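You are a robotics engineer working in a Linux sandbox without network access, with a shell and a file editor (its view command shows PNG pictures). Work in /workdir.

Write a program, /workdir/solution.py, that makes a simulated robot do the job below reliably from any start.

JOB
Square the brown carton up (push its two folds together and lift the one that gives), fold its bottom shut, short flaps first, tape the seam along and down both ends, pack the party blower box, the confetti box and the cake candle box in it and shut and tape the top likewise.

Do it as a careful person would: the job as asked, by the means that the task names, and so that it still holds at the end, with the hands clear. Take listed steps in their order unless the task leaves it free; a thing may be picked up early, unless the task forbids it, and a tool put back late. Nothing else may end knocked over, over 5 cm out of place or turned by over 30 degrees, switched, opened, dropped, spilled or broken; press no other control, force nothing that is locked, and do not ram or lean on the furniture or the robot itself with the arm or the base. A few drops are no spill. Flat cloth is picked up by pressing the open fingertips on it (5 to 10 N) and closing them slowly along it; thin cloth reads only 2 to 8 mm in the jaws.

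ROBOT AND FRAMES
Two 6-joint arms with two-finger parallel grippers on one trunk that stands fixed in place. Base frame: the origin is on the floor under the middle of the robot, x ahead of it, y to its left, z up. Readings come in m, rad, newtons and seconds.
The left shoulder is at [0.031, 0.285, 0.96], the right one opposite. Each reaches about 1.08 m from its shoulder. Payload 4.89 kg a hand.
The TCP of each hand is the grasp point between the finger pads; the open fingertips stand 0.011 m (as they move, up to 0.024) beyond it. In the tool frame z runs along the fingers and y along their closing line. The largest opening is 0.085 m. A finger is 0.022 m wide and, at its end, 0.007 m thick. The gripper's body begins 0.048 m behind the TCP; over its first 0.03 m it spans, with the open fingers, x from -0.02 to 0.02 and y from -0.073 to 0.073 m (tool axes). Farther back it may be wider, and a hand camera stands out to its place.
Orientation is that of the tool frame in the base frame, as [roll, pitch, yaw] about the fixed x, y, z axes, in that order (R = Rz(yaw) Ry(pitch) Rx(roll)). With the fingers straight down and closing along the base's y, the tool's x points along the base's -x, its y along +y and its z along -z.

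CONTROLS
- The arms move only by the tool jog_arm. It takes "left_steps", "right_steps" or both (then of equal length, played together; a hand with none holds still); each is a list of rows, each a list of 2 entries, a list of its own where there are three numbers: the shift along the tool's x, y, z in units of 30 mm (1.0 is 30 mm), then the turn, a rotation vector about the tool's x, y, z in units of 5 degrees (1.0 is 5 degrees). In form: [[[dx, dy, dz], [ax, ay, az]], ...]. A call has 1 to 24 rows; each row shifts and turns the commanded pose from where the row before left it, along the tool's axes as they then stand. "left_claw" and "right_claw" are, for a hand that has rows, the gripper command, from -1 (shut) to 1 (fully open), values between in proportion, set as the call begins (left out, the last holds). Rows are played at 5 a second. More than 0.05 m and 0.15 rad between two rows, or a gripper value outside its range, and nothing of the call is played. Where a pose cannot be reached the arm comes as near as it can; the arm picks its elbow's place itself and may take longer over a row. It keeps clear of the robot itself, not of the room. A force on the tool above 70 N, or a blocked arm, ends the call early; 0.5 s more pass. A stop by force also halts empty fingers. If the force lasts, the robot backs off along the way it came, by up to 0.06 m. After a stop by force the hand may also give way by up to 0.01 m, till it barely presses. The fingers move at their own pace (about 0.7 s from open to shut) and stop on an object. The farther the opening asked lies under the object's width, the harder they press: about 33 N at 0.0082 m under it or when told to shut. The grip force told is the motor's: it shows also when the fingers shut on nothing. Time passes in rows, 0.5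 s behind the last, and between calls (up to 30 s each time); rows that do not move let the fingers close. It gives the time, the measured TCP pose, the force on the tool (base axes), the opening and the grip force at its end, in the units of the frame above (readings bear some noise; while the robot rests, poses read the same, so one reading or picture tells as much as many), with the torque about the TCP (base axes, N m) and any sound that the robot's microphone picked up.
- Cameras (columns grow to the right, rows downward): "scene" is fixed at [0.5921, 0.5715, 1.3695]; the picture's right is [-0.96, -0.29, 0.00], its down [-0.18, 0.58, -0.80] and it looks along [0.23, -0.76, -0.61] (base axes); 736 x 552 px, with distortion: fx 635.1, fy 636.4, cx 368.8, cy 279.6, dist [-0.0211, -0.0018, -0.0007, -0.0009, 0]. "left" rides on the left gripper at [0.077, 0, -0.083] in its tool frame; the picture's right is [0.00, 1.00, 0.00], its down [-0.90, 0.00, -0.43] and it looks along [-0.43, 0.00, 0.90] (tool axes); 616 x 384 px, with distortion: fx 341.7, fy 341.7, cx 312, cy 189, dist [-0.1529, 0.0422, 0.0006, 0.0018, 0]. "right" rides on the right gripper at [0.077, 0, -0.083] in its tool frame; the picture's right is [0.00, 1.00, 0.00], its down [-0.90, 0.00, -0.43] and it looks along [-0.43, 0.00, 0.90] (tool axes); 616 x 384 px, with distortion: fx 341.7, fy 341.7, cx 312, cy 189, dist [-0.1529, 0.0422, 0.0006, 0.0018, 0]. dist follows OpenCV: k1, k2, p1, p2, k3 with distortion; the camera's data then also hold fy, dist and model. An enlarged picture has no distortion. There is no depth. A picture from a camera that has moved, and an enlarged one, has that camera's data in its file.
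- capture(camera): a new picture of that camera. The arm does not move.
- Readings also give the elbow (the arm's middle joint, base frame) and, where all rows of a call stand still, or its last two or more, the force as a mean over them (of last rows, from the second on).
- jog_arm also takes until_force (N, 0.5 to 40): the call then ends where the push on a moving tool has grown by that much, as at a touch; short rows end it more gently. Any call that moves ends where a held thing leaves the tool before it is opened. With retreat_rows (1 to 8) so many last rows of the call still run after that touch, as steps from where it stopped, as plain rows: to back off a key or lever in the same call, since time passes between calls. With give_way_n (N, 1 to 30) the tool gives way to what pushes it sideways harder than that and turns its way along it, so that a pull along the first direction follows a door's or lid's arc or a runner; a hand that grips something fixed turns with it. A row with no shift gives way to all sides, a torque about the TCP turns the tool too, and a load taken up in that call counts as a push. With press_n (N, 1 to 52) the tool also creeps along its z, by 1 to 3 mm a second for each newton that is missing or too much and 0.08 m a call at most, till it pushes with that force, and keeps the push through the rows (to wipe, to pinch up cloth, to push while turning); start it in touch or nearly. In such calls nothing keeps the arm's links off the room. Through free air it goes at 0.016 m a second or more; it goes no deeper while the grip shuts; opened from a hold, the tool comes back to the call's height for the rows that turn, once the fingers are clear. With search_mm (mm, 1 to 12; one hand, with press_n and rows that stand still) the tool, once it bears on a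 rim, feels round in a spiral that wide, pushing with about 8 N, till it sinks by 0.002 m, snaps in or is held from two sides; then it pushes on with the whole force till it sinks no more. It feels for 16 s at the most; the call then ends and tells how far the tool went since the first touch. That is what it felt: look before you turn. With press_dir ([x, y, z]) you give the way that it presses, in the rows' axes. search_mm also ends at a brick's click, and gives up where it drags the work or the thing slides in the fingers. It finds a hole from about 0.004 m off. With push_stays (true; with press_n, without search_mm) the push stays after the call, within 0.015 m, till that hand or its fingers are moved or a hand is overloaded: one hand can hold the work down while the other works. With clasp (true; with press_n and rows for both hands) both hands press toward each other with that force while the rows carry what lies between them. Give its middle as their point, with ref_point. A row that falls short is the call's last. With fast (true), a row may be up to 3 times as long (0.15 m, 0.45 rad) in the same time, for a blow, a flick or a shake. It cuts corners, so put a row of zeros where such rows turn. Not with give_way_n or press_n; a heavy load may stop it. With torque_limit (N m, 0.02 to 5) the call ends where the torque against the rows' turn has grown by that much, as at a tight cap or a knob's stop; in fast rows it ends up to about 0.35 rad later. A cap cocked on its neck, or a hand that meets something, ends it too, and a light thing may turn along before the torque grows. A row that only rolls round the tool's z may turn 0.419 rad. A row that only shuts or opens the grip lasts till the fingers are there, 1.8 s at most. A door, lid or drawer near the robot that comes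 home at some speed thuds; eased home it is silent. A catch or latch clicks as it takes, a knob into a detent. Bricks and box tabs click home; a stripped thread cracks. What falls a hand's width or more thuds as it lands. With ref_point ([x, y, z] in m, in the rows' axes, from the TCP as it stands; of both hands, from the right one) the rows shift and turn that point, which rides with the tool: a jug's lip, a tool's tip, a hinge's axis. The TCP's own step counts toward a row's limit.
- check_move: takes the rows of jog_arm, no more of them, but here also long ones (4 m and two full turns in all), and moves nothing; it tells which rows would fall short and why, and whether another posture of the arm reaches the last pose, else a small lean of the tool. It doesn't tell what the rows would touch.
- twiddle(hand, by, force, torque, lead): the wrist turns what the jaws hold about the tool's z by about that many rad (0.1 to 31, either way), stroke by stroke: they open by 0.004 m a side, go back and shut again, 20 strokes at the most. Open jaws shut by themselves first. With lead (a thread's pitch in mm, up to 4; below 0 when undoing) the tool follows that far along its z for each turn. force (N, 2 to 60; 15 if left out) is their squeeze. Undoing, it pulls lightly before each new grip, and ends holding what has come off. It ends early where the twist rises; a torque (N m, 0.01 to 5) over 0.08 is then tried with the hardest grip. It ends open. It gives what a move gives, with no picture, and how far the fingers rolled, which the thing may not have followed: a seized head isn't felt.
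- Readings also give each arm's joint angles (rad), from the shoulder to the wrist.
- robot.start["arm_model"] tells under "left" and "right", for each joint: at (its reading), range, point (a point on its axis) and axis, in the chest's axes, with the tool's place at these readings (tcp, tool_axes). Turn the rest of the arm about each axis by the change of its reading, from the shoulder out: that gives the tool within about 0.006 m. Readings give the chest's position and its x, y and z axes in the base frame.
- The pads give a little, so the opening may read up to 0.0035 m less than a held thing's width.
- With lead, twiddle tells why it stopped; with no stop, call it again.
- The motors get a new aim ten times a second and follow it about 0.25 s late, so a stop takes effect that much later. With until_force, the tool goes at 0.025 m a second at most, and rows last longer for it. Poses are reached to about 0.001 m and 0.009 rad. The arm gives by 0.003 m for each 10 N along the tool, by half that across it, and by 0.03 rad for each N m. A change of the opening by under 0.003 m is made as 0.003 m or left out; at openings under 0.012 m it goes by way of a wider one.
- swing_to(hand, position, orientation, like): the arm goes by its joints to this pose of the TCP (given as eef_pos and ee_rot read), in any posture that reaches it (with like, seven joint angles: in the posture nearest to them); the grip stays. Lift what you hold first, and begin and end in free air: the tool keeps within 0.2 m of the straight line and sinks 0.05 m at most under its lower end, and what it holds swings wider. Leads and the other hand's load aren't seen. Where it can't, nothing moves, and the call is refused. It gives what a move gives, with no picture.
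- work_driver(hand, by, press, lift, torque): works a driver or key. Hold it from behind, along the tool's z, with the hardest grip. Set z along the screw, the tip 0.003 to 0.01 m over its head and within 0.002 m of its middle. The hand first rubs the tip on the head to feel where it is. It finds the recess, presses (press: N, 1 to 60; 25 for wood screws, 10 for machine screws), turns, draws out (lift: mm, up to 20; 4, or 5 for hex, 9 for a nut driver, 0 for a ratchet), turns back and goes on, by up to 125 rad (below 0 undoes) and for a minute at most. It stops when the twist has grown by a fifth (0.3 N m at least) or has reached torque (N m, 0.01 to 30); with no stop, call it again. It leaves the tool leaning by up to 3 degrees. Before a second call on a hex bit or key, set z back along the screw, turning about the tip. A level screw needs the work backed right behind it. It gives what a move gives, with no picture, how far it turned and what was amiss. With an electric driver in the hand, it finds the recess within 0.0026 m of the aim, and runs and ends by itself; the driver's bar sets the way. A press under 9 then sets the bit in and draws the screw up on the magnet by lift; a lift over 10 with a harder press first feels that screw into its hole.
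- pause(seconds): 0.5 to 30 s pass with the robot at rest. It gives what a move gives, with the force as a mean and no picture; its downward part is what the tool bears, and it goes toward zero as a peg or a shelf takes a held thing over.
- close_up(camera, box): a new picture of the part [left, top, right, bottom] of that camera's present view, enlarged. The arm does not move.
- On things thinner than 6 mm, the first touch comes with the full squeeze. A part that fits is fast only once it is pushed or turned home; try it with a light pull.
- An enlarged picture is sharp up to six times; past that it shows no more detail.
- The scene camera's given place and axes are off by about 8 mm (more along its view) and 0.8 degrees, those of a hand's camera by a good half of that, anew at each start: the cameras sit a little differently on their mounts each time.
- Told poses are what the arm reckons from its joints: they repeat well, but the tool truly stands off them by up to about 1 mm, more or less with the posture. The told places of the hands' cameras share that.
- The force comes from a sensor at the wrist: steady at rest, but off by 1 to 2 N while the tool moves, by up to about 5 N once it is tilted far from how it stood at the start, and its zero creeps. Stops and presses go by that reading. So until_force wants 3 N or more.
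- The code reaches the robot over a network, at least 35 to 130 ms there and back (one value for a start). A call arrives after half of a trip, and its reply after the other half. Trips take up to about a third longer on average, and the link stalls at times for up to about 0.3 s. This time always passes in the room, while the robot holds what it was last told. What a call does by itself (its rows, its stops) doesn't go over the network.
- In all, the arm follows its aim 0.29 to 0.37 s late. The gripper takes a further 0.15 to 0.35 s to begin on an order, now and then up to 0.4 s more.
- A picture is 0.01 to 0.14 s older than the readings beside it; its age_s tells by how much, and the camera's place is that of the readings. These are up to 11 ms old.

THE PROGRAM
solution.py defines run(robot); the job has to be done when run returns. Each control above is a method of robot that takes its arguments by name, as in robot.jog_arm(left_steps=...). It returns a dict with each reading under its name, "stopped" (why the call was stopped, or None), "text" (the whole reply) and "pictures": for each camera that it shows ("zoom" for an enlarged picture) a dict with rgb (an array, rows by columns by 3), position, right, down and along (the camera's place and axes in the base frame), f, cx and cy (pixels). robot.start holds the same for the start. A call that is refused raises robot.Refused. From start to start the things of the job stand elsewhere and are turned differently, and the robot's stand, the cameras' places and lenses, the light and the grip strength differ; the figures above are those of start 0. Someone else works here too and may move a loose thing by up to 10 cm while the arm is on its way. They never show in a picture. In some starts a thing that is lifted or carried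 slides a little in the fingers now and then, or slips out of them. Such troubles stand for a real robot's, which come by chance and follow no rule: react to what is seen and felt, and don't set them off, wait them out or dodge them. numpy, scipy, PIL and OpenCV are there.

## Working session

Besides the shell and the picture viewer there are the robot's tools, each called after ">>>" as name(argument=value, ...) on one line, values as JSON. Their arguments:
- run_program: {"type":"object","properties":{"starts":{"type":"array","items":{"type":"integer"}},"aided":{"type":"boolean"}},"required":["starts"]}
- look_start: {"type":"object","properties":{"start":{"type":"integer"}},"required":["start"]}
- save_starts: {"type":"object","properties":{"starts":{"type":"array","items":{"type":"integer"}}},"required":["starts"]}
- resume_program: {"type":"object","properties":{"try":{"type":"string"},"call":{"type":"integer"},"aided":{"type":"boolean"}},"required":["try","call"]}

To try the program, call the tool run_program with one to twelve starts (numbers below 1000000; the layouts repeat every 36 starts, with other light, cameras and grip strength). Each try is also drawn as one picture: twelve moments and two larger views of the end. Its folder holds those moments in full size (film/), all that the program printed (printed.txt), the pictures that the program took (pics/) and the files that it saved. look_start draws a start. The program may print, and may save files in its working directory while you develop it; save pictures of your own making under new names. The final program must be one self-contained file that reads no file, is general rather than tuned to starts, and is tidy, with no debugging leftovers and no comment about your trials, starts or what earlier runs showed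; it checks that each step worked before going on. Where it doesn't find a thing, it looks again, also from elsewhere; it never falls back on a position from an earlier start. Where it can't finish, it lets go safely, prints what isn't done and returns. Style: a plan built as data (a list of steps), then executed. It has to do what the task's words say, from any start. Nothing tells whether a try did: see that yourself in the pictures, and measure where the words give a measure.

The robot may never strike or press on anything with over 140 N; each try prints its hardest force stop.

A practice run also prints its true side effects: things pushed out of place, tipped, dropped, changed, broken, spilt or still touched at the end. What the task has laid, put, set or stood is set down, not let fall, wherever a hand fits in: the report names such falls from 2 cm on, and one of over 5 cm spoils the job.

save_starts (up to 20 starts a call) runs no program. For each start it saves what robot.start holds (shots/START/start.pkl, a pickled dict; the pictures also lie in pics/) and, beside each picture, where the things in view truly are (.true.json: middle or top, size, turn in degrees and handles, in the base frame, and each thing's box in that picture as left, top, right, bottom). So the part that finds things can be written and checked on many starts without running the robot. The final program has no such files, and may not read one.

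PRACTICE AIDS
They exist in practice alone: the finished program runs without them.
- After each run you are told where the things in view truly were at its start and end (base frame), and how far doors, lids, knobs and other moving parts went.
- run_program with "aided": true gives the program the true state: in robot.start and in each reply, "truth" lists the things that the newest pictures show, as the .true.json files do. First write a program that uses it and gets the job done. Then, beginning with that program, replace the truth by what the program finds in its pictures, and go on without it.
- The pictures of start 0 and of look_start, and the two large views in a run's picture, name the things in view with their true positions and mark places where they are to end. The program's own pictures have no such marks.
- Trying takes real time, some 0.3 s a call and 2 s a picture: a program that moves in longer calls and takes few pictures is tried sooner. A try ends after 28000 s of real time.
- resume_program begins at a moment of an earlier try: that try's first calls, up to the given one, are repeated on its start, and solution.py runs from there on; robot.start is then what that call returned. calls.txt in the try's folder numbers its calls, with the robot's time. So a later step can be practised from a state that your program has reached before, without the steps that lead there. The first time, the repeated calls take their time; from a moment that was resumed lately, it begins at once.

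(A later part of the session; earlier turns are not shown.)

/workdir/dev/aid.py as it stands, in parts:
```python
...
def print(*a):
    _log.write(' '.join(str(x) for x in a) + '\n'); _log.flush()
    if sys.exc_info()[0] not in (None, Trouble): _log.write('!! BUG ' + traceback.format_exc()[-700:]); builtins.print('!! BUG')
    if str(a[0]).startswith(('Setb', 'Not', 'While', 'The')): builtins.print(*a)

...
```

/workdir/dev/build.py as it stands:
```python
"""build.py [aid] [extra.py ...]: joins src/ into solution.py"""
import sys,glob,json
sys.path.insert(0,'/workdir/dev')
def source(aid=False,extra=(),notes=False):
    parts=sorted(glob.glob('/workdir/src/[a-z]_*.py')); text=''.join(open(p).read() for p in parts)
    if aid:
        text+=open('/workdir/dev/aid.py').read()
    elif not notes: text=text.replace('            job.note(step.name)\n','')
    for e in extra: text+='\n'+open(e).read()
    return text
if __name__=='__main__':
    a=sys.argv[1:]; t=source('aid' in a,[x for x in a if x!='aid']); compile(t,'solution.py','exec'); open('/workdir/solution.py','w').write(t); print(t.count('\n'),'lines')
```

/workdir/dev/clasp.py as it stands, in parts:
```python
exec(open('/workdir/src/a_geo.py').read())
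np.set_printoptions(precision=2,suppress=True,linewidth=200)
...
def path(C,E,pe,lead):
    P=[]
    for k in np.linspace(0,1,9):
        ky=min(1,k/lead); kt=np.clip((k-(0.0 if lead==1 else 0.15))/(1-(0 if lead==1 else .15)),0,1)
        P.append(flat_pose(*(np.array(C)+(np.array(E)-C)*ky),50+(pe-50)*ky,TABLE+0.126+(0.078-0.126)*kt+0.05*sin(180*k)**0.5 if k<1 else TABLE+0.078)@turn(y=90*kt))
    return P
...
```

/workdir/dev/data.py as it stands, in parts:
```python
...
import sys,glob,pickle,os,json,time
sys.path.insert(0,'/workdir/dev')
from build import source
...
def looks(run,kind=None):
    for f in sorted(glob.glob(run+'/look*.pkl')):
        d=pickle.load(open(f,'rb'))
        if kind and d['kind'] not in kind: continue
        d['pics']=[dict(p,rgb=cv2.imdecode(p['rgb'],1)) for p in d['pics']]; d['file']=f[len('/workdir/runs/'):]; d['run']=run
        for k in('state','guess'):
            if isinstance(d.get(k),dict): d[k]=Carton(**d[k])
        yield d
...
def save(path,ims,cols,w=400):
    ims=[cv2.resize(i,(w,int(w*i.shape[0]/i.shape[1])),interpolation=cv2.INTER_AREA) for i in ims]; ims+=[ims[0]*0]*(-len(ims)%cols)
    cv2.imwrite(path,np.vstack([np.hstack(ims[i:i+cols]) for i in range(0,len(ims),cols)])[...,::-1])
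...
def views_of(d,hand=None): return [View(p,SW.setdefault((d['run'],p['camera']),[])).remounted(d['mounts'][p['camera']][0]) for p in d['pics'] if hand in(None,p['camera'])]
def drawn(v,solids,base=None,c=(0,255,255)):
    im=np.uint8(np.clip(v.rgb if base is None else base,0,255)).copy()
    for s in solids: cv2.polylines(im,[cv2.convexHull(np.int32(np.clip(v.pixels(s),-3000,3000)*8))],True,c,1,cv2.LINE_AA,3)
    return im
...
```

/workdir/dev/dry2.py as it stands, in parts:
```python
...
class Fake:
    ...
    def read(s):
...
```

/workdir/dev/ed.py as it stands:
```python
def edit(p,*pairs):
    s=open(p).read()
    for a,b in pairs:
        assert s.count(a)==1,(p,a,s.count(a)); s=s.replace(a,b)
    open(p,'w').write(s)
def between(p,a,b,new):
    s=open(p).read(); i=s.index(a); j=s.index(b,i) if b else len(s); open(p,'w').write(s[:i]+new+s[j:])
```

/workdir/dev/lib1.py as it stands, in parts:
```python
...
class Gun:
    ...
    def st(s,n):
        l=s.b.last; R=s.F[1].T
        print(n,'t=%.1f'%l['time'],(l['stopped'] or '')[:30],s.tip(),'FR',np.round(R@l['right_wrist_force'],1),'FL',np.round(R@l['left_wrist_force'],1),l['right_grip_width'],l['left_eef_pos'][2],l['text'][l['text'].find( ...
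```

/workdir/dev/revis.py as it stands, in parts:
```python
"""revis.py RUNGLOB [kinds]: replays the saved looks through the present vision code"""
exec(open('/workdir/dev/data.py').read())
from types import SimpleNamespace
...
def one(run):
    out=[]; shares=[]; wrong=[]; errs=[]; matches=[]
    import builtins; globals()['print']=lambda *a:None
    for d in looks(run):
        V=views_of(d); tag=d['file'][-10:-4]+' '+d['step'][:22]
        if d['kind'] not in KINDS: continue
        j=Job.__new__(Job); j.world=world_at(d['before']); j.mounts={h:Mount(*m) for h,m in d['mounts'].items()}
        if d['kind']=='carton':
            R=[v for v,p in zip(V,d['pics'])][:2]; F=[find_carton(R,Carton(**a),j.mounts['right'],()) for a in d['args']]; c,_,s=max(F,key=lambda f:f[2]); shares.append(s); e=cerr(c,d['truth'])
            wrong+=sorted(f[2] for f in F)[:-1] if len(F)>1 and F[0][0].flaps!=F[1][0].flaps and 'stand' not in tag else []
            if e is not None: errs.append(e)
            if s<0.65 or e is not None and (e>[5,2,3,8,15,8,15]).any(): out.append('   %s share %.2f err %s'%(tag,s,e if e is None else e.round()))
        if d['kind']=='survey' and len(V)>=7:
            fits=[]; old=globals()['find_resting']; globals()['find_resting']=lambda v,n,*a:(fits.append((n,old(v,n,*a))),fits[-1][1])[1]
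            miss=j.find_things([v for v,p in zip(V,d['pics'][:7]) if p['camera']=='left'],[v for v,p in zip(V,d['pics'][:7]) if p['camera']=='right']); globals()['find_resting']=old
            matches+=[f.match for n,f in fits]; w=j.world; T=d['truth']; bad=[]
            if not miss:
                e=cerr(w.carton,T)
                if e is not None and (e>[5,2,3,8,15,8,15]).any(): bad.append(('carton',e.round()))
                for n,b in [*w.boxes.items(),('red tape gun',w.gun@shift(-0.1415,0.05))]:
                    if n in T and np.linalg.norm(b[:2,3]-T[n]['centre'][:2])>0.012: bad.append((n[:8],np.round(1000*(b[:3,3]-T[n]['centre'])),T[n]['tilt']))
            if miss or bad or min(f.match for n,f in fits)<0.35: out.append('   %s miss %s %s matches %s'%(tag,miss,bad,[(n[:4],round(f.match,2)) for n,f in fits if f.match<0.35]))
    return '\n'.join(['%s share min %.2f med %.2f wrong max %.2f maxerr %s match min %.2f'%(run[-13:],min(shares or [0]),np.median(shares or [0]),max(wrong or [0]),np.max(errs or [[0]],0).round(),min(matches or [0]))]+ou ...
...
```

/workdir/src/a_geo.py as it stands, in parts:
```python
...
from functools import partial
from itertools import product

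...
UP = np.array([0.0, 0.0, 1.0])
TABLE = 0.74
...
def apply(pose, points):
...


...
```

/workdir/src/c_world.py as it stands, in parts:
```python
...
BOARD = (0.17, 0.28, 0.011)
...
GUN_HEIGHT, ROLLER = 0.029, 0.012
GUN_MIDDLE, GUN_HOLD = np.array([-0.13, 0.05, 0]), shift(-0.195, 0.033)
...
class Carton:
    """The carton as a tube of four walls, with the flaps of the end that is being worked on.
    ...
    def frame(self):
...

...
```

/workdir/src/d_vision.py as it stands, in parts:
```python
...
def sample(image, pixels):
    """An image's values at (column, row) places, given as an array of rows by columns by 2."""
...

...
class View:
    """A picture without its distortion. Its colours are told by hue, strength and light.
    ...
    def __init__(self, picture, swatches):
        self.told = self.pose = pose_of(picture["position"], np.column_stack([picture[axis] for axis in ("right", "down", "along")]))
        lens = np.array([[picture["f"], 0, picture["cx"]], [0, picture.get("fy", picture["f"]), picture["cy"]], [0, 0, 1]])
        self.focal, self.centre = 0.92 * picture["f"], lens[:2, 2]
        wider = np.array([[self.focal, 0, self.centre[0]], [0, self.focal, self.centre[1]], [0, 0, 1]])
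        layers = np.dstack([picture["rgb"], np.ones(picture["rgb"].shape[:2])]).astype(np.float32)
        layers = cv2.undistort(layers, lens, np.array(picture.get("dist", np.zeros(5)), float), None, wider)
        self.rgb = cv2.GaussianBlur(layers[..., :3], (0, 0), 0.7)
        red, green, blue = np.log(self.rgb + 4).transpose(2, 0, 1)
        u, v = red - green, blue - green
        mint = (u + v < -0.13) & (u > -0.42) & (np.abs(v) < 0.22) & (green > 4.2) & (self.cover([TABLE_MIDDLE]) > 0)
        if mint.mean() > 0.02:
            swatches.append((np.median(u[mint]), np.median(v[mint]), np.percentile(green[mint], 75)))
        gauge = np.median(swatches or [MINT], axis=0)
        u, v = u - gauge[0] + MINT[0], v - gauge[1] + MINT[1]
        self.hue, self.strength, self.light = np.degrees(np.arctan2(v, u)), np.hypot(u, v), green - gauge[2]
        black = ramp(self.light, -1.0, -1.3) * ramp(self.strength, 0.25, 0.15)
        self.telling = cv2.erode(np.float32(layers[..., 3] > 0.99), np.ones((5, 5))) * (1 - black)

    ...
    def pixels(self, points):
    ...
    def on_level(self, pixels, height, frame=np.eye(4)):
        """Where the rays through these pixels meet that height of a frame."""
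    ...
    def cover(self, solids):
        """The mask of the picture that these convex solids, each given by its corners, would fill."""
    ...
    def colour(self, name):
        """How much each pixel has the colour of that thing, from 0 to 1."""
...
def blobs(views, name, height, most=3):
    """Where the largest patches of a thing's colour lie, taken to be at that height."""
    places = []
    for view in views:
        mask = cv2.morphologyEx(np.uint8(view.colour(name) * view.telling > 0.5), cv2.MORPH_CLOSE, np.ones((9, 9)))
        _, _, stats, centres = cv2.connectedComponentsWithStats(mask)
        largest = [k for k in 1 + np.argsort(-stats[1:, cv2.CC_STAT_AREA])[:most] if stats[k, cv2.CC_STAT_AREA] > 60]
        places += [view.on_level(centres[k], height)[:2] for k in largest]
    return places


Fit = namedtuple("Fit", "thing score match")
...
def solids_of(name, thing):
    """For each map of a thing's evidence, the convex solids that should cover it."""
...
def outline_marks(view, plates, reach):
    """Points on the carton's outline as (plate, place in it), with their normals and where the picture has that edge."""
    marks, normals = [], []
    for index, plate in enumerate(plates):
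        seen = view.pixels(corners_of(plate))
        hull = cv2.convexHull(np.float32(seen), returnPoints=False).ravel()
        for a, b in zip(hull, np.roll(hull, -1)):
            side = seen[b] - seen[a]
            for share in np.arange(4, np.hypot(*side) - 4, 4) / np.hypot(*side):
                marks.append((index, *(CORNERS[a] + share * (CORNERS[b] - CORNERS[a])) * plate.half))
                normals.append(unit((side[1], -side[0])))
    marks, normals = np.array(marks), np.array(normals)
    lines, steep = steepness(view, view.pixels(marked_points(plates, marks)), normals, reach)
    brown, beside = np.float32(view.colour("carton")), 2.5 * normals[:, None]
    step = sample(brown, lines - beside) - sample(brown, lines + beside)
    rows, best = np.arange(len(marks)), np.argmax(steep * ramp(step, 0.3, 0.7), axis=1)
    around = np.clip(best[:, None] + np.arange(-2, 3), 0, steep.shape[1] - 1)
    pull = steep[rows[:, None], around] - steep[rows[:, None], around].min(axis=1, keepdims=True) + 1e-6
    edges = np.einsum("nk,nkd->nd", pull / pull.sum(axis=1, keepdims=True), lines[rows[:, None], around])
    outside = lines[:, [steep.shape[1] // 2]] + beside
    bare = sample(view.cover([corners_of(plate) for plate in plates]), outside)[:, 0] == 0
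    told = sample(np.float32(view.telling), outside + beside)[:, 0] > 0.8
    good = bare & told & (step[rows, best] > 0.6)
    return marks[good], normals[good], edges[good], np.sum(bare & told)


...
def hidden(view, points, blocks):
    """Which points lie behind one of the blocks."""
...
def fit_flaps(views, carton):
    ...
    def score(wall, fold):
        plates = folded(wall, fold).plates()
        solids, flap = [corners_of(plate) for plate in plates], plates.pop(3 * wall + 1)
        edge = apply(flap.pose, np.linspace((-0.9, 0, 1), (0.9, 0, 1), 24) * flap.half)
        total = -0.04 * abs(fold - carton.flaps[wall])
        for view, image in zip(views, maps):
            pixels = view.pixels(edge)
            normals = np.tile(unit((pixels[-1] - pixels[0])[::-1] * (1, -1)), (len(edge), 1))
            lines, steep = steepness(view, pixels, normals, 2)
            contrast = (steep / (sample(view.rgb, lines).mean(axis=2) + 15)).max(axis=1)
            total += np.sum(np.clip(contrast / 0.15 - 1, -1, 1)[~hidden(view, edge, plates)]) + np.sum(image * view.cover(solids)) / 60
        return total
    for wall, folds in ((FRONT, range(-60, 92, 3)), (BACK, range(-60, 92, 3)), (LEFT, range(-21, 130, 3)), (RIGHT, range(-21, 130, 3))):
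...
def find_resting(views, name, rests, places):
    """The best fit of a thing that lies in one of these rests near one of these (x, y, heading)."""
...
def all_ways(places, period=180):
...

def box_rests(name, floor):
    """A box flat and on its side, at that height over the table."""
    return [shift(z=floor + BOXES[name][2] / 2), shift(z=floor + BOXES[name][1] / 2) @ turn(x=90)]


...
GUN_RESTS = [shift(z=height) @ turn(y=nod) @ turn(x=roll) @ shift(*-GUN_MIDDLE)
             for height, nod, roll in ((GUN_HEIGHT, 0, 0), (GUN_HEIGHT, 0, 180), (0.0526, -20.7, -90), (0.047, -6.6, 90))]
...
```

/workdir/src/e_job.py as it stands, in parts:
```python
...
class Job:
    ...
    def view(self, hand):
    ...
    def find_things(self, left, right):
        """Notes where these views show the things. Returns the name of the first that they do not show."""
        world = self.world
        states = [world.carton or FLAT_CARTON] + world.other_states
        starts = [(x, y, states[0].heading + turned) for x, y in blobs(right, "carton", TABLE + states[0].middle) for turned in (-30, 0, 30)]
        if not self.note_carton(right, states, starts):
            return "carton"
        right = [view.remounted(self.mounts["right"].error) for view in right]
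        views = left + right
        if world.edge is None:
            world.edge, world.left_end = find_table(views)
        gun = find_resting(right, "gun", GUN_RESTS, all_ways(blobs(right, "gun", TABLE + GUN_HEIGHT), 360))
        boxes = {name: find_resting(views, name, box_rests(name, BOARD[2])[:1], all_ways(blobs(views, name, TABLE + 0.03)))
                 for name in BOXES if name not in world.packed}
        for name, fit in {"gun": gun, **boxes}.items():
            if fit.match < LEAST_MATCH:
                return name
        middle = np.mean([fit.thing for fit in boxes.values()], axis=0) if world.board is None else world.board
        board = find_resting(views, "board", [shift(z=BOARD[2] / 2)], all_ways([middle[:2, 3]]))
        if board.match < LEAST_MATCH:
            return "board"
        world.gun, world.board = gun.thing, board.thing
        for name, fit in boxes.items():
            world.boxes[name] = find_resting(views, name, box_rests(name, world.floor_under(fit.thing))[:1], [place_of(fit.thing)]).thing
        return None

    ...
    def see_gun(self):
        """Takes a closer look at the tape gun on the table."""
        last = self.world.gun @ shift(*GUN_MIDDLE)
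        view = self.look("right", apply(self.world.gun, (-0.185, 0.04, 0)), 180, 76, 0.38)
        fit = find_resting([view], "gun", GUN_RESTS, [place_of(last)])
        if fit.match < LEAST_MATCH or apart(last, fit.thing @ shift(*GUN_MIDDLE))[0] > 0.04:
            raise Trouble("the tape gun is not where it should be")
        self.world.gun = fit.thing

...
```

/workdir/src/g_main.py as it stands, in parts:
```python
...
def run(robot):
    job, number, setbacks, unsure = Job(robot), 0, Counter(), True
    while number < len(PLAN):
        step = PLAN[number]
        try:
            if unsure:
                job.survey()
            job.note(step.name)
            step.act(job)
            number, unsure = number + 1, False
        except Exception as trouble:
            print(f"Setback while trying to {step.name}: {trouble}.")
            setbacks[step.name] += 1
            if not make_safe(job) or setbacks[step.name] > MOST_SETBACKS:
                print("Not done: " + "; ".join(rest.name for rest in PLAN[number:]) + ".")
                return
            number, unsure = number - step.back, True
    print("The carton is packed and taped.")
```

```bash
cd /workdir; export OMP_NUM_THREADS=1 OPENBLAS_NUM_THREADS=1; cat > /tmp/e.py <<'E'
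import sys; sys.path.insert(0,'/workdir/dev')
from ed import *
edit('src/d_vision.py',('''        places += [view.on_level(centres[k], height)[:2] for k in largest]
    return places
''','''        places += [view.on_level(centres[k], height)[:2] for k in largest]
    return [place for place in places if 0.53 < place[0] < 1.15 and -0.85 < place[1] < 0.5]
'''),
('''def box_rests(name, floor):''','''def search(views, name, rests, period=180):
    """The best fit of a thing at any group of patches of its colour."""
    places, fits = blobs(views, name, TABLE + 0.03), [Fit(None, 0.0, 0.0)]
    while places:
        near = [np.linalg.norm(place - places[0]) < 0.12 for place in places]
        fits.append(find_resting(views, name, rests, all_ways(compress(places, near), period)))
        places = list(compress(places, np.logical_not(near)))
    return max(fits, key=lambda fit: fit.score * min(fit.match, 0.3))


def box_rests(name, floor):'''),
('''            total += np.sum(np.clip(contrast / 0.15 - 1, -1, 1)[~hidden(view, edge, plates)]) + np.sum(image * view.cover(solids)) / 60
''','''            shown = ~hidden(view, edge, plates) & (sample(view.telling, lines).max(axis=1) > 0.5)
            total += np.sum(np.clip(contrast / 0.15 - 1, -1, 1)[shown]) + np.sum(image * view.cover(solids)) / 60
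'''),
('self.telling = cv2.erode(np.float32(layers[..., 3] > 0.99), np.ones((5, 5))) * (1 - black)','self.telling = np.float32(cv2.erode(np.float32(layers[..., 3] > 0.99), np.ones((5, 5))) * (1 - black))'),
('sample(np.float32(view.telling), outside','sample(view.telling, outside'))
edit('src/a_geo.py',('from itertools import product','from itertools import compress, product'))
edit('src/e_job.py',('''find_resting(right, "gun", GUN_RESTS, all_ways(blobs(right, "gun", TABLE + GUN_HEIGHT), 360))''','search(right, "gun", GUN_RESTS, 360)'),
('''        boxes = {name: find_resting(views, name, box_rests(name, BOARD[2])[:1], all_ways(blobs(views, name, TABLE + 0.03)))
                 for name in BOXES if name not in world.packed}''','''        boxes = {name: search(views, name, box_rests(name, BOARD[2])[:1]) for name in BOXES if name not in world.packed}'''))
E
python3 /tmp/e.py; for s in 1011 1016 1031 1013 1020 1009; do echo == $s; grep -i 'gun\|!!\|While\|push\|gauge\|gaps' runs/052_start$s/log.txt | grep -v '^#\|^Not' | sed 's/party.*//; s/while trying to//; s/the commanded.*//; s/the tape gun//g' | cut -c1-130 | head -24; done
```

```text
== 1011
  survey edge 0.578 gun [ 1.6 -3.6  0.  -0.8]  
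  gun [2.8 1.8 0.  0.8]  match 0.82
   take 's handle 0.022 29.8 [-1.1  0.7  3.3]
  gauge front -4.9
   !! call 130 stopped in row 7 (right hand): the held thing left the tool; 
Setback  tape the bottom: 's handle has slipped out of the fingers.
  survey edge 0.578 gun [ 2.3 -3.3  0.  -1. ]  
  gun [3.6 1.1 0.  0.5]  match 0.83
   take 's handle 0.0223 29.5 [-4.9  0.2  1.3]
  gauge front -5.5
   !! call 173 stopped in row 6 (right hand): the held thing left the tool; 
Setback  tape the bottom: 's handle has slipped out of the fingers.
  survey edge 0.578 gun [ 0.6 -4.   0.  -1. ]  
  gun [ 1.7 -1.5  0.   0.1]  match 0.82
   take 's handle 0.022 29.7 [-2.7  0.4  0.6]
  gauge front -4.7
   gun slid [-1.   0.   0.3] 0.9 deg miss 0.26
   !! call 221 stopped in row 8 (right hand): the held thing left the tool; 
Setback  tape the bottom: 's handle has slipped out of the fingers.
  survey edge 0.578 gun [-25.5 -64.3   0.  -21. ] tilt 90 up 1.0 
  gun [-24.   41.5 116.3  -3. ] tilt 90 up 0.0 match 0.78
Setback  tape the bottom:  does not lie flat.
  survey edge 0.578 gun [  3.9  69.1 -16.7   8. ] tilt 90 up 0.0 
Setback  tape the bottom:  is out of reach.
== 1016
  survey edge 0.675 gun [ 2.7  0.6  0.  -0. ]  
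  gun n o   t r u t h match 0.86
   take 's handle 0.0225 38.8 [-1.3  0.9  1. ]
  gauge front -4.5
   gun slid [-1.   0.   0.9] 0.4 deg miss 0.15
   gun slid [0.8 0.  5.1] -1.9 deg miss 0.15
  gun [ 3.6 -0.   0.   0.5]  match 0.87
Setback  pack the confetti box: a hand has met something on its way in.
  survey edge 0.675 gun [1.  1.1 0.  0.5]  confe [-3.5 -1.9  0.   0. ]  cake  [-2.   0.7  0.   2.2] 
  gun n o   t r u t h match 0.86
   take 's handle 0.0229 38.8 [-1.1 -0.2  4.3]
  gauge front -4.1
   !! call 402 stopped in row 7 (right hand): the held thing left the tool; 
Setback  tape the top: 's handle has slipped out of the fingers.
  survey edge 0.675 gun [  6.5  53.2 -16.7   1.2] tilt 90 up 0.0
Setback  tape the top: 's handle was not between the fingers, which read 0.046 m.
  survey edge 0.675 gun [  5.5  41.4 -16.7  -2.5] tilt 90 up 0.0
Setback  tape the top: 's handle was not between the fingers, which read 0.046 m.
  survey edge 0.675 gun [  6.6  50.3 -16.7   0.1] tilt 90 up 0.0
Setback  tape the top: 's handle was not between the fingers, which read 0.046 m.
  survey edge 0.675 gun [  7.   50.8 -16.7   0.2] tilt 90 up 0.0
Setback  tape the top: 's handle was not between the fingers, which read 0.046 m.
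  survey edge 0.675 gun [  4.4  49.5 -16.7  -0.5] tilt 90 up 0.0
Setback  tape the top: 's handle was not between the fingers, which read 0.046 m.
== 1031
  survey edge 0.628 gun [-5.2 -8.2  0.  -1.8]  
Setback  make it stay square: a hand has met something on its way in.
  survey edge 0.628 gun [-1.9 -5.6  0.  -1. ]  
  gun n o   t r u t h match 0.80
   take 's handle 0.0224 36.1 [ 0.5 -3.8  1.2]
  gauge front -2.9
   gun slid [-0.2  0.   4.3] -0.5 deg miss 0.22
   !! call 199 stopped in row 19 (right hand): the held thing left the tool; 
Setback  put  back after the bottom: 's handle has slipped out of the fingers.
  survey edge 0.628 gun n o   t r u t h 
Setback  put  back after the bottom: 's handle was not between the fingers, which read 0.046 m.
  survey edge 0.628 gun n o   t r u t h 
Setback  put  back after the bottom: 's handle was not between the fingers, which read 0.046 m.
  survey edge 0.628 gun n o   t r u t h 
Setback  put  back after the bottom: 's handle was not between the fingers, which read 0.046 m.
  survey edge 0.628 gun n o   t r u t h 
Setback  put  back after the bottom: 's handle was not between the fingers, which read 0.046 m.
  survey edge 0.628 gun n o   t r u t h 
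Setback  put  back after the bottom: 's handle was not between the fingers, which read 0.046 m.
== 1013
  survey edge 0.678 gun [-0.8  1.6  0.   0.5]  
Setback  stand it up, bottom on top: the carton does not stand at the work place.
  survey edge 0.678 gun [1.4 0.9 0.  0.5]  
  gun n o   t r u t h match 0.82
   take 's handle 0.0221 22.2 [ 0.2 -1.6  1.8]
  gauge front -5.9
   gun slid [ 0.9  0.  -0.9] -0.1 deg miss 0.29
   !! call 197 stopped in row 21 (right hand): the held thing left the tool; 
Setback  put  back after the bottom: 's handle has slipped out of the fingers.
  survey edge 0.678 gun [2.3 1.7 0.  0.6]  
  gun [1.9 1.3 0.  0.2]  match 0.86
   take 's handle 0.0221 23.1 [-0.3 -0.8  0.2]
  gauge front -4.7
   gun slid [-8.4  0.  52.5] -17.3 deg miss 4.51
Setback  put  back after the bottom: a hand has met something on its way in.
   gun slid [-196.1    0.   241.1] -97.3 deg miss 0.22
   !! call 236 None | right hand out of reach, approached as far as the arm can: row 11 (row 11: joint 3 at its end (1 is at the s
While letting go: a move ended early: out of reach.
   gun slid [-12.4   0.   67.2] -32.2 deg miss 0.31
  survey edge 0.678 gun [-0.1 -1.9  0.  -0.5]  
Setback  spread the long flaps: a hand has met something on its way in.
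  survey edge 0.678 gun [1.3 1.3 0.  0.2]  
Setback  spread the long flaps: a hand has met something on its way in.
  survey edge 0.678 gun [ 0.1 -1.5  0.  -0.5]  
== 1020
  survey edge 0.578 gun [ 3.  -0.8  0.   0. ]  
  gun n o   t r u t h match 0.87
   take 's handle 0.022 25.8 [0.5 0.7 2.5]
  gauge front -4.5
   gun slid [-0.8  0.  -1.3] 0.9 deg miss 0.18
   gun slid [ 1.  -0.  -6.7] 1.6 deg miss 0.14
  gun [ 3.  -0.3  0.   0.5]  match 0.87
Setback  pack the 
  survey edge 0.578 gun [4.8 0.1 0.  0.2]  
  gun [ 3.3 -1.3  0.   0.2]  match 0.87
   take 's handle 0.0229 25.4 [ 0.8 -1.7  3.5]
  gauge front -2.7
   gun slid [-2.   0.   1.1] 0.2 deg miss 0.15
Setback  tape the top: a push met nothing.
   gun slid [-174.6    0.   235.7] -91.0 deg miss 2.12
  survey edge 0.578 gun [ 5.4 -0.7  0.   0.2] 
  gun [4.4 1.8 0.  1. ]  match 0.87
   take 's handle 0.022 26.5 [ 1.4 -0.7  3.5]
Setback  tape the top: 's handle is not gripped at the right place.
   gun slid [ 0.7  0.  -3.3] 1.1 deg miss 0.30
  survey edge 0.578 gun [3.4 1.4 0.  0.9] 
  gun [2.5 0.9 0.  0.9]  match 0.86
   take 's handle 0.022 25.3 [ 1.9 -1.2  4.1]
  gauge front -4.7
== 1009
  survey edge 0.580 gun [-2.8 -0.6  0.  -0.6]  
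  gun n o   t r u t h match 0.85
   take 's handle 0.0228 22.1 [ 0.4 -1.2  0.9]
  gauge front 0.1
   gun slid [ 0.  0. -3.] 0.1 deg miss 0.27
   gun slid [-5.7  0.   5.2] -1.6 deg miss 0.26
  gun [0.4 4.  0.  0.9]  match 0.86
Setback  pack the confetti box: the confetti box has slipped out of the fingers.
  survey edge 0.580 gun [-2.4 -1.2  0.  -0.8]  confe [-4.2 -0.4  0.   0.8]  cake  [-0.7  0.8  0.   0. ] 
  gun n o   t r u t h match 0.86
   take 's handle 0.0224 22.7 [-1.8 -1.8  0.2]
  gauge front -1.9
   !! call 390 stopped in row 7 (right hand): the held thing left the tool; 
Setback  tape the top: 's handle has slipped out of the fingers.
  survey edge 0.580 gun [-1.  -0.4  0.  -0.8] 
  gun n o   t r u t h match 0.84
   take 's handle 0.0224 22.8 [-2.3 -0.4 -1.3]
  gauge front -2.3
   gun slid [-0.2  0.  -2.6] 0.1 deg miss 0.28
   gun slid [-2.   0.   2.3] -1.3 deg miss 0.15
  gun [ 1.5  0.5  0.  -0.2]  match 0.84
```

```bash
cd /workdir; export OMP_NUM_THREADS=1 OPENBLAS_NUM_THREADS=1; cat > /tmp/a.py <<'E'
exec(open('/workdir/dev/data.py').read())
ims=[]
for run in ('1013','1020','1014'):
  for d in looks('/workdir/runs/052_start'+run,('held','gauge')):
    a=d['arms']; R=Rotation.from_euler('xyz',a['right_ee_rot']).as_matrix()
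    print(d['file'][-15:],d['kind'],d['step'][:12],np.round(a['right_wrist_force'],1),np.round(a['right_torque']@R,2),a['right_grip_width'],a['right_gripper_force'])
    if run!='1014' and len(ims)<16: 
        im=d['pics'][0]['rgb'].copy(); cv2.putText(im,run+' '+d['file'][-6:-4]+d['kind'],(10,30),0,1,(255,255,0),2); ims.append(im)
save('/workdir/v/a.png',ims,4,330)
d=[d for d in looks('/workdir/runs/052_start1016',('survey',))][-1]; V=views_of(d); g=d['after']['gun']; print(d['truth']['red tape gun'])
ims=[]
for v in V[3:7]:
    c=v.pixels(apply(g,GUN_MIDDLE)).astype(int); im=drawn(v,solids_of('gun',g)[0]); im=cv2.copyMakeBorder(im,150,150,150,150,0); ims.append(im[c[1]+40:c[1]+260,c[0]+40:c[0]+260])
save('/workdir/v/b.png',[i for i in ims if i.shape[:2]==(220,220)],4,440)
E
python3 /tmp/a.py
```

```text
1013/look12.pkl gauge tape the bot [ 0.2 -1.6  1.8] [ 0.14 -0.04  0.17] 0.0221 22.2
1013/look13.pkl held tape the bot [-1.6 -1.2 -3.2] [-0.07 -0.04  0.12] 0.0221 22.8
1013/look16.pkl gauge put the tape [-0.3 -0.8  0.2] [ 0.02 -0.06  0.13] 0.0221 23.1
1013/look17.pkl held put the tape [-1.  -0.3 -5.9] [-0.01 -0.1  -0.05] 0.0221 22.7
1013/look18.pkl held put the tape [-1.  -0.2 -6.4] [-0.02 -0.05 -0.06] 0.0221 22.4
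1013/look19.pkl held put the tape [-0.7 -0.2 -5.3] [-0.   -0.22 -0.04] 0.0221 22.9
1020/look10.pkl gauge tape the bot [0.5 0.7 2.5] [-0.   -0.26  0.04] 0.022 25.8
1020/look11.pkl held tape the bot [-0.9  1.2 -5.2] [ 0.07 -0.09 -0.02] 0.022 25.6
1020/look12.pkl held put the tape [ 0.5 -0.6 -3.2] [ 0.07 -0.49 -0.  ] 0.022 25.7
1020/look35.pkl gauge tape the top [ 0.8 -1.7  3.5] [ 0.1  -0.26  0.24] 0.0229 25.4
1020/look36.pkl held tape the top [-0.7  0.7 -5.3] [ 0.02 -0.15 -0.02] 0.0229 24.9
1020/look37.pkl held tape the top [ 0.4 -0.4 -3.6] [ 0.03 -0.37  0.03] 0.022 26.3
1020/look41.pkl gauge tape the top [ 1.4 -0.7  3.5] [0.15 0.06 0.23] 0.022 26.5
1020/look42.pkl held tape the top [ 0.  -0.4 -3.9] [ 0.06 -0.34  0.03] 0.022 25.4
1020/look46.pkl gauge tape the top [ 1.9 -1.2  4.1] [ 0.05 -0.08  0.05] 0.022 25.3
1020/look47.pkl held tape the top [-0.9  0.5 -5.2] [ 0.04 -0.16 -0.01] 0.022 25.3
1020/look48.pkl held put the tape [ 0.1  0.2 -3.4] [-0.03 -0.35  0.03] 0.022 25.8
1020/look54.pkl gauge tape the top [ 0.6 -0.1  0.7] [ 0.05 -0.08 -0.06] 0.0223 25.8
1020/look55.pkl held tape the top [-1.1  1.2 -5.2] [ 0.11 -0.12 -0.01] 0.0223 25.4
1020/look56.pkl held put the tape [ 0.3  0.1 -3.7] [-0.04 -0.41  0.02] 0.022 25.9
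1014/look10.pkl gauge tape the bot [-2.4 -0.3  0.9] [0.03 0.28 0.03] 0.022 29.4
1014/look11.pkl held tape the bot [-0.1 -0.4 -4.6] [-0.01 -0.15  0.04] 0.022 29.0
1014/look12.pkl held put the tape [-0.2  0.6 -4. ] [-0.19 -0.24 -0.03] 0.022 28.4
1014/look31.pkl gauge tape the top [-0.2 -0.1  0.2] [-0.04 -0.15  0.06] 0.0224 28.6
1014/look32.pkl held tape the top [ 0.2 -0.2 -4.5] [-0.05 -0.14  0.04] 0.0224 28.9
1014/look33.pkl held put the tape [-0.2  0.  -3.7] [-0.05 -0.24 -0.04] 0.022 28.8
{'name': 'red tape gun', 'centre': [0.833, -0.687, 0.786], 'size': [0.307, 0.125, 0.058], 'yaw': -35.0, 'tilt': 90, 'foot_top_z': [0.706, 0.865], 'handles': [[0.759, -0.634, 0.758]]}
```

View /workdir/v/a.png

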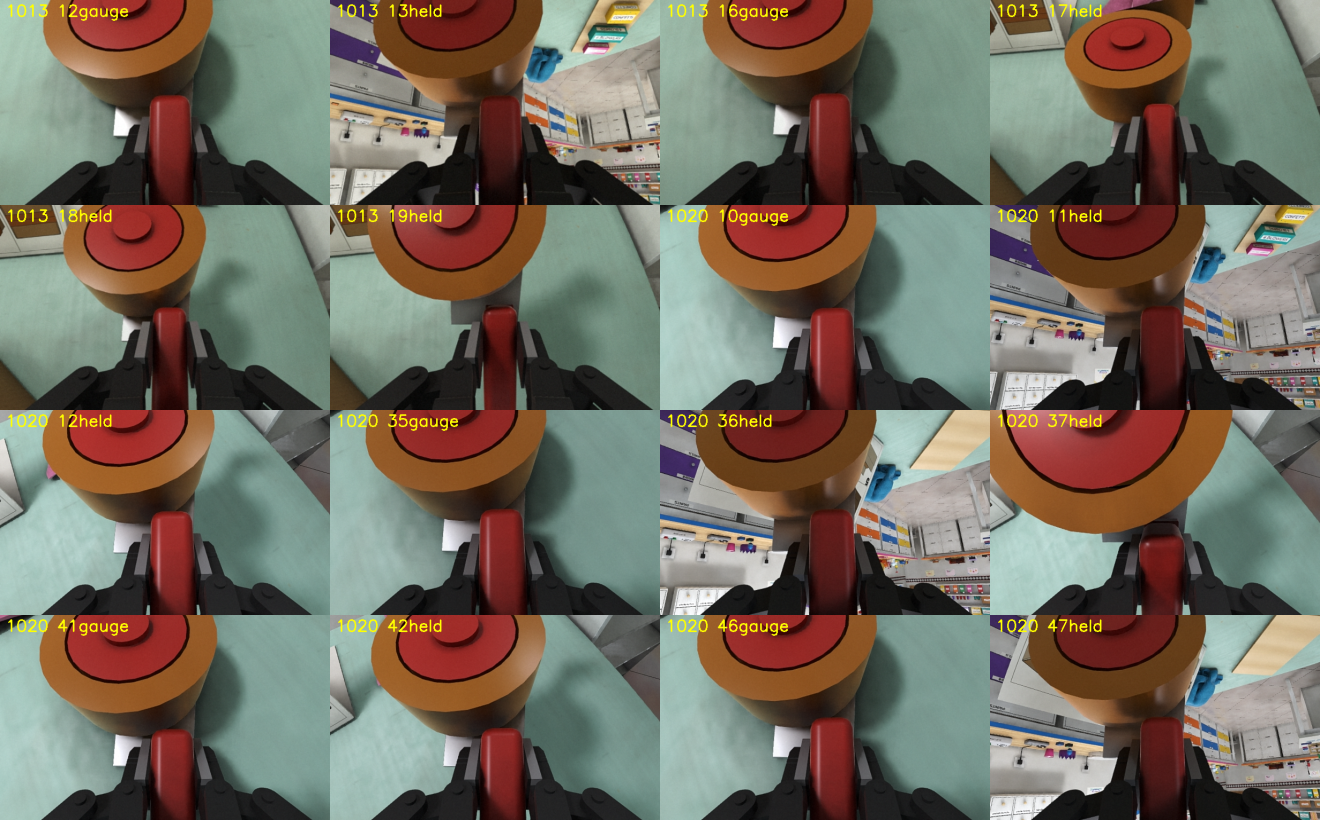

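View /workdir/v/b.png

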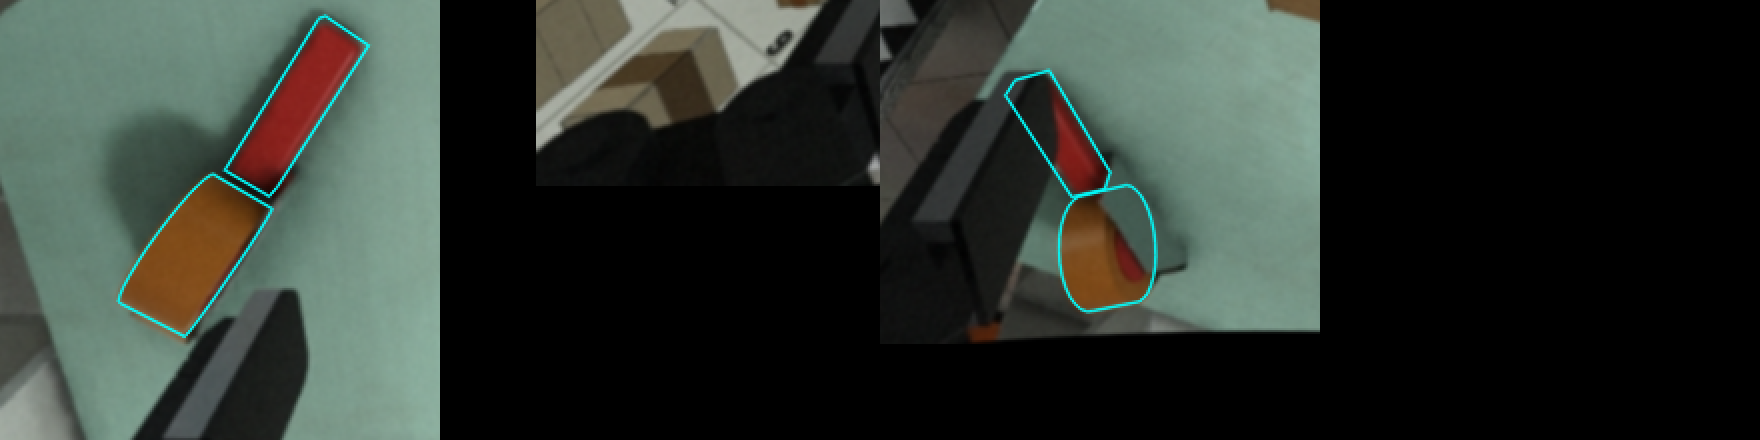

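```bash
cd /workdir; export OMP_NUM_THREADS=1; sed -n '/# tape the top/,$p' runs/052_start1020/log.txt | cut -c1-150 | grep -v survey; awk '$1>=478 && $1<=512 {printf "%s %s %s; ", $1,$2,substr($4,1,3)}' runs/052_start1020/calls.txt; echo; sed -n '/# stand it on/,$p' runs/052_start1013/log.txt | cut -c1-150 | head -12; ls runs/052_start1020/film
```

```text
# tape the top t=905 call 363
  carton (0.7041 -0.1955) h48.4 c91 f91 90 89 90  shares 0.90 moved [ 0. -0.] err [-1. -2.  0.  0.  1. -0. -1.  0.]
  gun [ 3.3 -1.3  0.   0.2]  match 0.87
   take the tape gun's handle 0.0229 25.4 [ 0.8 -1.7  3.5]
  gauge front -2.7
   gun slid [-2.   0.   1.1] 0.2 deg miss 0.15
Setback while trying to tape the top: a push met nothing.
   gun slid [-174.6    0.   235.7] -91.0 deg miss 2.12
  carton (0.7037 -0.1911) h51.4 c91 f87 105 85 90  shares 0.86 0.87 moved [3. 3.] err [-1. -1. -0.  0. -3. 15. -5.  0.]
# tape the top t=1092 call 450
  carton (0.7043 -0.1917) h51.3 c91 f91 90 90 90  shares 0.85 moved [-0. -1.] err [-1. -2. -0.  0.  1. -0.  0.  0.]
  gun [4.4 1.8 0.  1. ]  match 0.87
   take the tape gun's handle 0.022 26.5 [ 1.4 -0.7  3.5]
Setback while trying to tape the top: the tape gun's handle is not gripped at the right place.
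   gun slid [ 0.7  0.  -3.3] 1.1 deg miss 0.30
  carton (0.6978 -0.1857) h51.3 c91 f91 90 87 90  shares 0.87 0.86 moved [1. 9.] err [-1. -1. -0.  0.  1. -0. -4.  0.]
# tape the top t=1205 call 499
  carton (0.6979 -0.1864) h51.3 c91 f91 90 90 90  shares 0.87 moved [-0. -0.] err [-1. -2. -0.  0.  0. -0. -1.  0.]
  gun [2.5 0.9 0.  0.9]  match 0.86
   take the tape gun's handle 0.022 25.3 [ 1.9 -1.2  4.1]
  gauge front -4.7
   gun slid [-1.9  0.  -2.2] 1.3 deg miss 0.19
# put the tape gun back after the top t=1344 call 565
   gun slid [-23.1   0.   72.7] -24.2 deg miss 0.62
  gun [4.3 2.5 0.  1. ]  match 0.87
# check the top's tape t=1371 call 575
  carton (0.7020 -0.1859) h53.7 c91 f91 89 87 90  shares 0.89 0.89 moved [ 3. -3.] err [-1. -1. -0.  0.  1. -1. -3.  0.]
   gaps ['stretch 1 of the seam', 'stretch 2 of the seam', 'stretch 3 of the seam', 'stretch 4 of the seam', 'stretch 5 of the seam', 'the left end']
   gaps ['stretch 1 of the seam', 'stretch 2 of the seam', 'stretch 3 of the seam', 'stretch 4 of the seam', 'stretch 5 of the seam', 'the left end']
Setback while trying to check the top's tape: no tape shows on stretch 1 of the seam, stretch 2 of the seam, stretch 3 of the seam, stretch 4 of the s
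  carton (0.7022 -0.1856) h53.9 c91 f91 89 85 90  shares 0.87 moved [ 0. -0.] err [-1. -1.  0.  0.  1. -1. -5.  1.]
# tape the top t=1447 call 609
  carton (0.7024 -0.1861) h53.9 c91 f91 90 90 90  shares 0.85 moved [-0. -0.] err [-1. -2.  0.  0.  0. -0. -0.  0.]
  gun [ 2.8 -0.   0.   0.5]  match 0.86
   take the tape gun's handle 0.0223 25.8 [ 0.6 -0.1  0.7]
  gauge front -4.5
   gun slid [-1.9  0.   0.8] 0.2 deg miss 0.17
# put the tape gun back after the top t=1573 call 665
   gun slid [ 0.9 -0.  -9.9] 1.9 deg miss 0.19
  gun [ 3.5 -0.3  0.   0.2]  match 0.87
# check the top's tape t=1600 call 675
  carton (0.7067 -0.1828) h55.1 c91 f91 90 88 90  shares 0.83 0.83 moved [ 5. -1.] err [-1. -2. -0.  0.  1. -0. -2.  0.]
# take the hands away t=1622 call 684
The carton is packed and taped.
478 1159.2 jog; 479 1161.7 jog; 480 1163.7 jog; 481 1169.3 jog; 482 1170.4 jog; 483 1173.1 jog; 484 1173.2 cap; 485 1176.6 jog; 486 1176.8 cap; 487 1182.5 jog; 488 1183.5 jog; 489 1183.7 cap; 490 1187.5 jog; 491 1190.0 jog; 492 1190.1 cap; 493 1193.4 jog; 494 1193.5 cap; 495 1197.2 jog; 496 1197.4 cap; 497 1203.1 jog; 498 1204.7 jog; 499 1204.9 cap; 500 1207.5 che; 501 1211.1 jog; 502 1213.4 jog; 503 1215.2 jog; 504 1216.6 jog; 505 1218.0 jog; 506 1219.2 jog; 507 1225.1 jog; 508 1228.5 jog; 509 1228.6 cap; 510 1232.3 jog; 511 1232.4 cap; 512 1236.6 jog; 
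# stand it on its bottom t=686 call 291
   take the flap 0.0092 21.6 [-0.4 -1.1  6.4]
  carton (0.7752 -0.2009) h49.9 c91 f2 -1 1 2  shares 0.86 0.58 moved [-2.  1.] err [-0.  0.  0.  0.  1. -1.  1.  1.]
# spread the long flaps t=719 call 303
Setback while trying to spread the long flaps: a hand has met something on its way in.
  carton (0.7765 -0.2035) h49.7 c92 f3 0 2 3  shares 0.79 moved [-1. -3.] err [-1.  1.  0.  0.  1.  1.  0.  2.]
  survey edge 0.678 gun [1.3 1.3 0.  0.2]  party [-5.4  0.1  0.5  0.8]  confe [-4.5 -0.6  0.   0.1]  cake  [-6.2 -1.3  0.   1.1] 
# spread the long flaps t=775 call 327
Setback while trying to spread the long flaps: a hand has met something on its way in.
  carton (0.7783 -0.2054) h50.1 c91 f2 0 1 3  shares 0.78 moved [-0. -3.] err [-0.  1. -0. -0.  1.  1.  1.  2.]
  survey edge 0.678 gun [ 0.1 -1.5  0.  -0.5]  party [-3.7 -0.5  0.5  0.8]  confe [-4.  -0.6  0.   1.2]  cake  [-6.2 -0.8  0.   1.9] 
# spread the long flaps t=837 call 353
00_0s.png
01_57s.png
02_103s.png
03_168s.png
04_241s.png
05_378s.png
06_529s.png
07_776s.png
08_911s.png
09_1130s.png
10_1321s.png
11_1625s.png
```

View /workdir/runs/052_start1020/film.png

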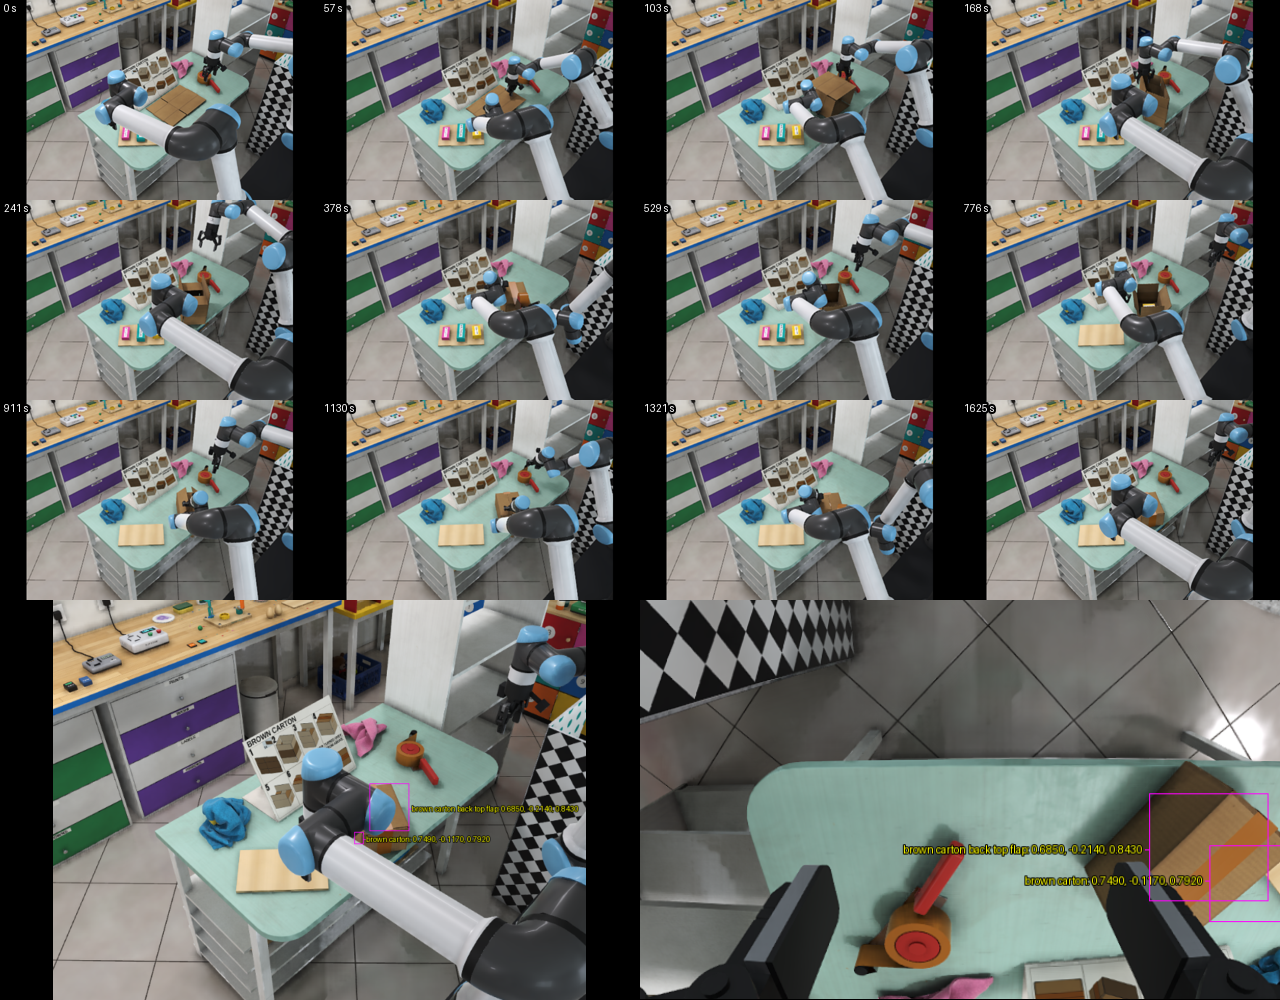

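```bash
cd /workdir; export OMP_NUM_THREADS=1 OPENBLAS_NUM_THREADS=1; cat > /tmp/a.py <<'E'
exec(open('/workdir/dev/data.py').read())
ims=[]
for d in looks('/workdir/runs/052_start1020',('carton',)):
    if 'top' in d['step'] and ('tape' in d['step']):
        for p in d['pics'][:2]:
            v=View(p,[]); c=v.pixels(Carton(**d['after']['carton']).frame[:3,3]+UP*0.08).astype(int)
            im=cv2.copyMakeBorder(np.uint8(np.clip(v.rgb*1.3,0,255)),150,150,150,150,0)[c[1]+50:c[1]+250,c[0]+20:c[0]+280].copy(); cv2.putText(im,d['file'][-6:-4]+d['step'][:5],(5,20),0,.6,(255,255,0),2); ims.append(im)
save('/workdir/v/a.png',ims,4,390)
E
python3 /tmp/a.py; awk '$1>=384 && $1<=432 {printf "%s %s %s; ", $1,$2,substr($4,1,3)}' runs/052_start1020/calls.txt; ls runs/052_start1020/pics | tail -5
```

```text
384 948.9 jog; 385 954.8 jog; 386 955.8 jog; 387 955.9 cap; 388 958.4 jog; 389 959.9 jog; 390 961.3 jog; 391 962.7 jog; 392 964.1 jog; 393 966.6 jog; 394 969.6 jog; 395 971.0 jog; 396 972.5 jog; 397 973.7 jog; 398 974.9 jog; 399 976.1 jog; 400 977.4 jog; 401 981.4 jog; 402 983.3 jog; 403 987.1 jog; 404 989.1 jog; 405 990.5 jog; 406 992.0 jog; 407 993.4 jog; 408 994.6 jog; 409 998.6 jog; 410 1004.2 jog; 411 1008.8 jog; 412 1010.2 jog; 413 1011.6 jog; 414 1013.1 jog; 415 1014.5 jog; 416 1015.9 jog; 417 1017.1 jog; 418 1018.5 jog; 419 1019.7 jog; 420 1021.0 jog; 421 1023.2 jog; 422 1026.2 jog; 423 1026.4 che; 424 1031.4 jog; 425 1037.6 jog; 426 1037.7 cap; 427 1038.9 jog; 428 1043.7 jog; 429 1046.3 jog; 430 1048.8 jog; 431 1051.0 jog; 432 1056.6 jog; 741_right.png
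743_right.json
743_right.png
746_left.json
746_left.png
```

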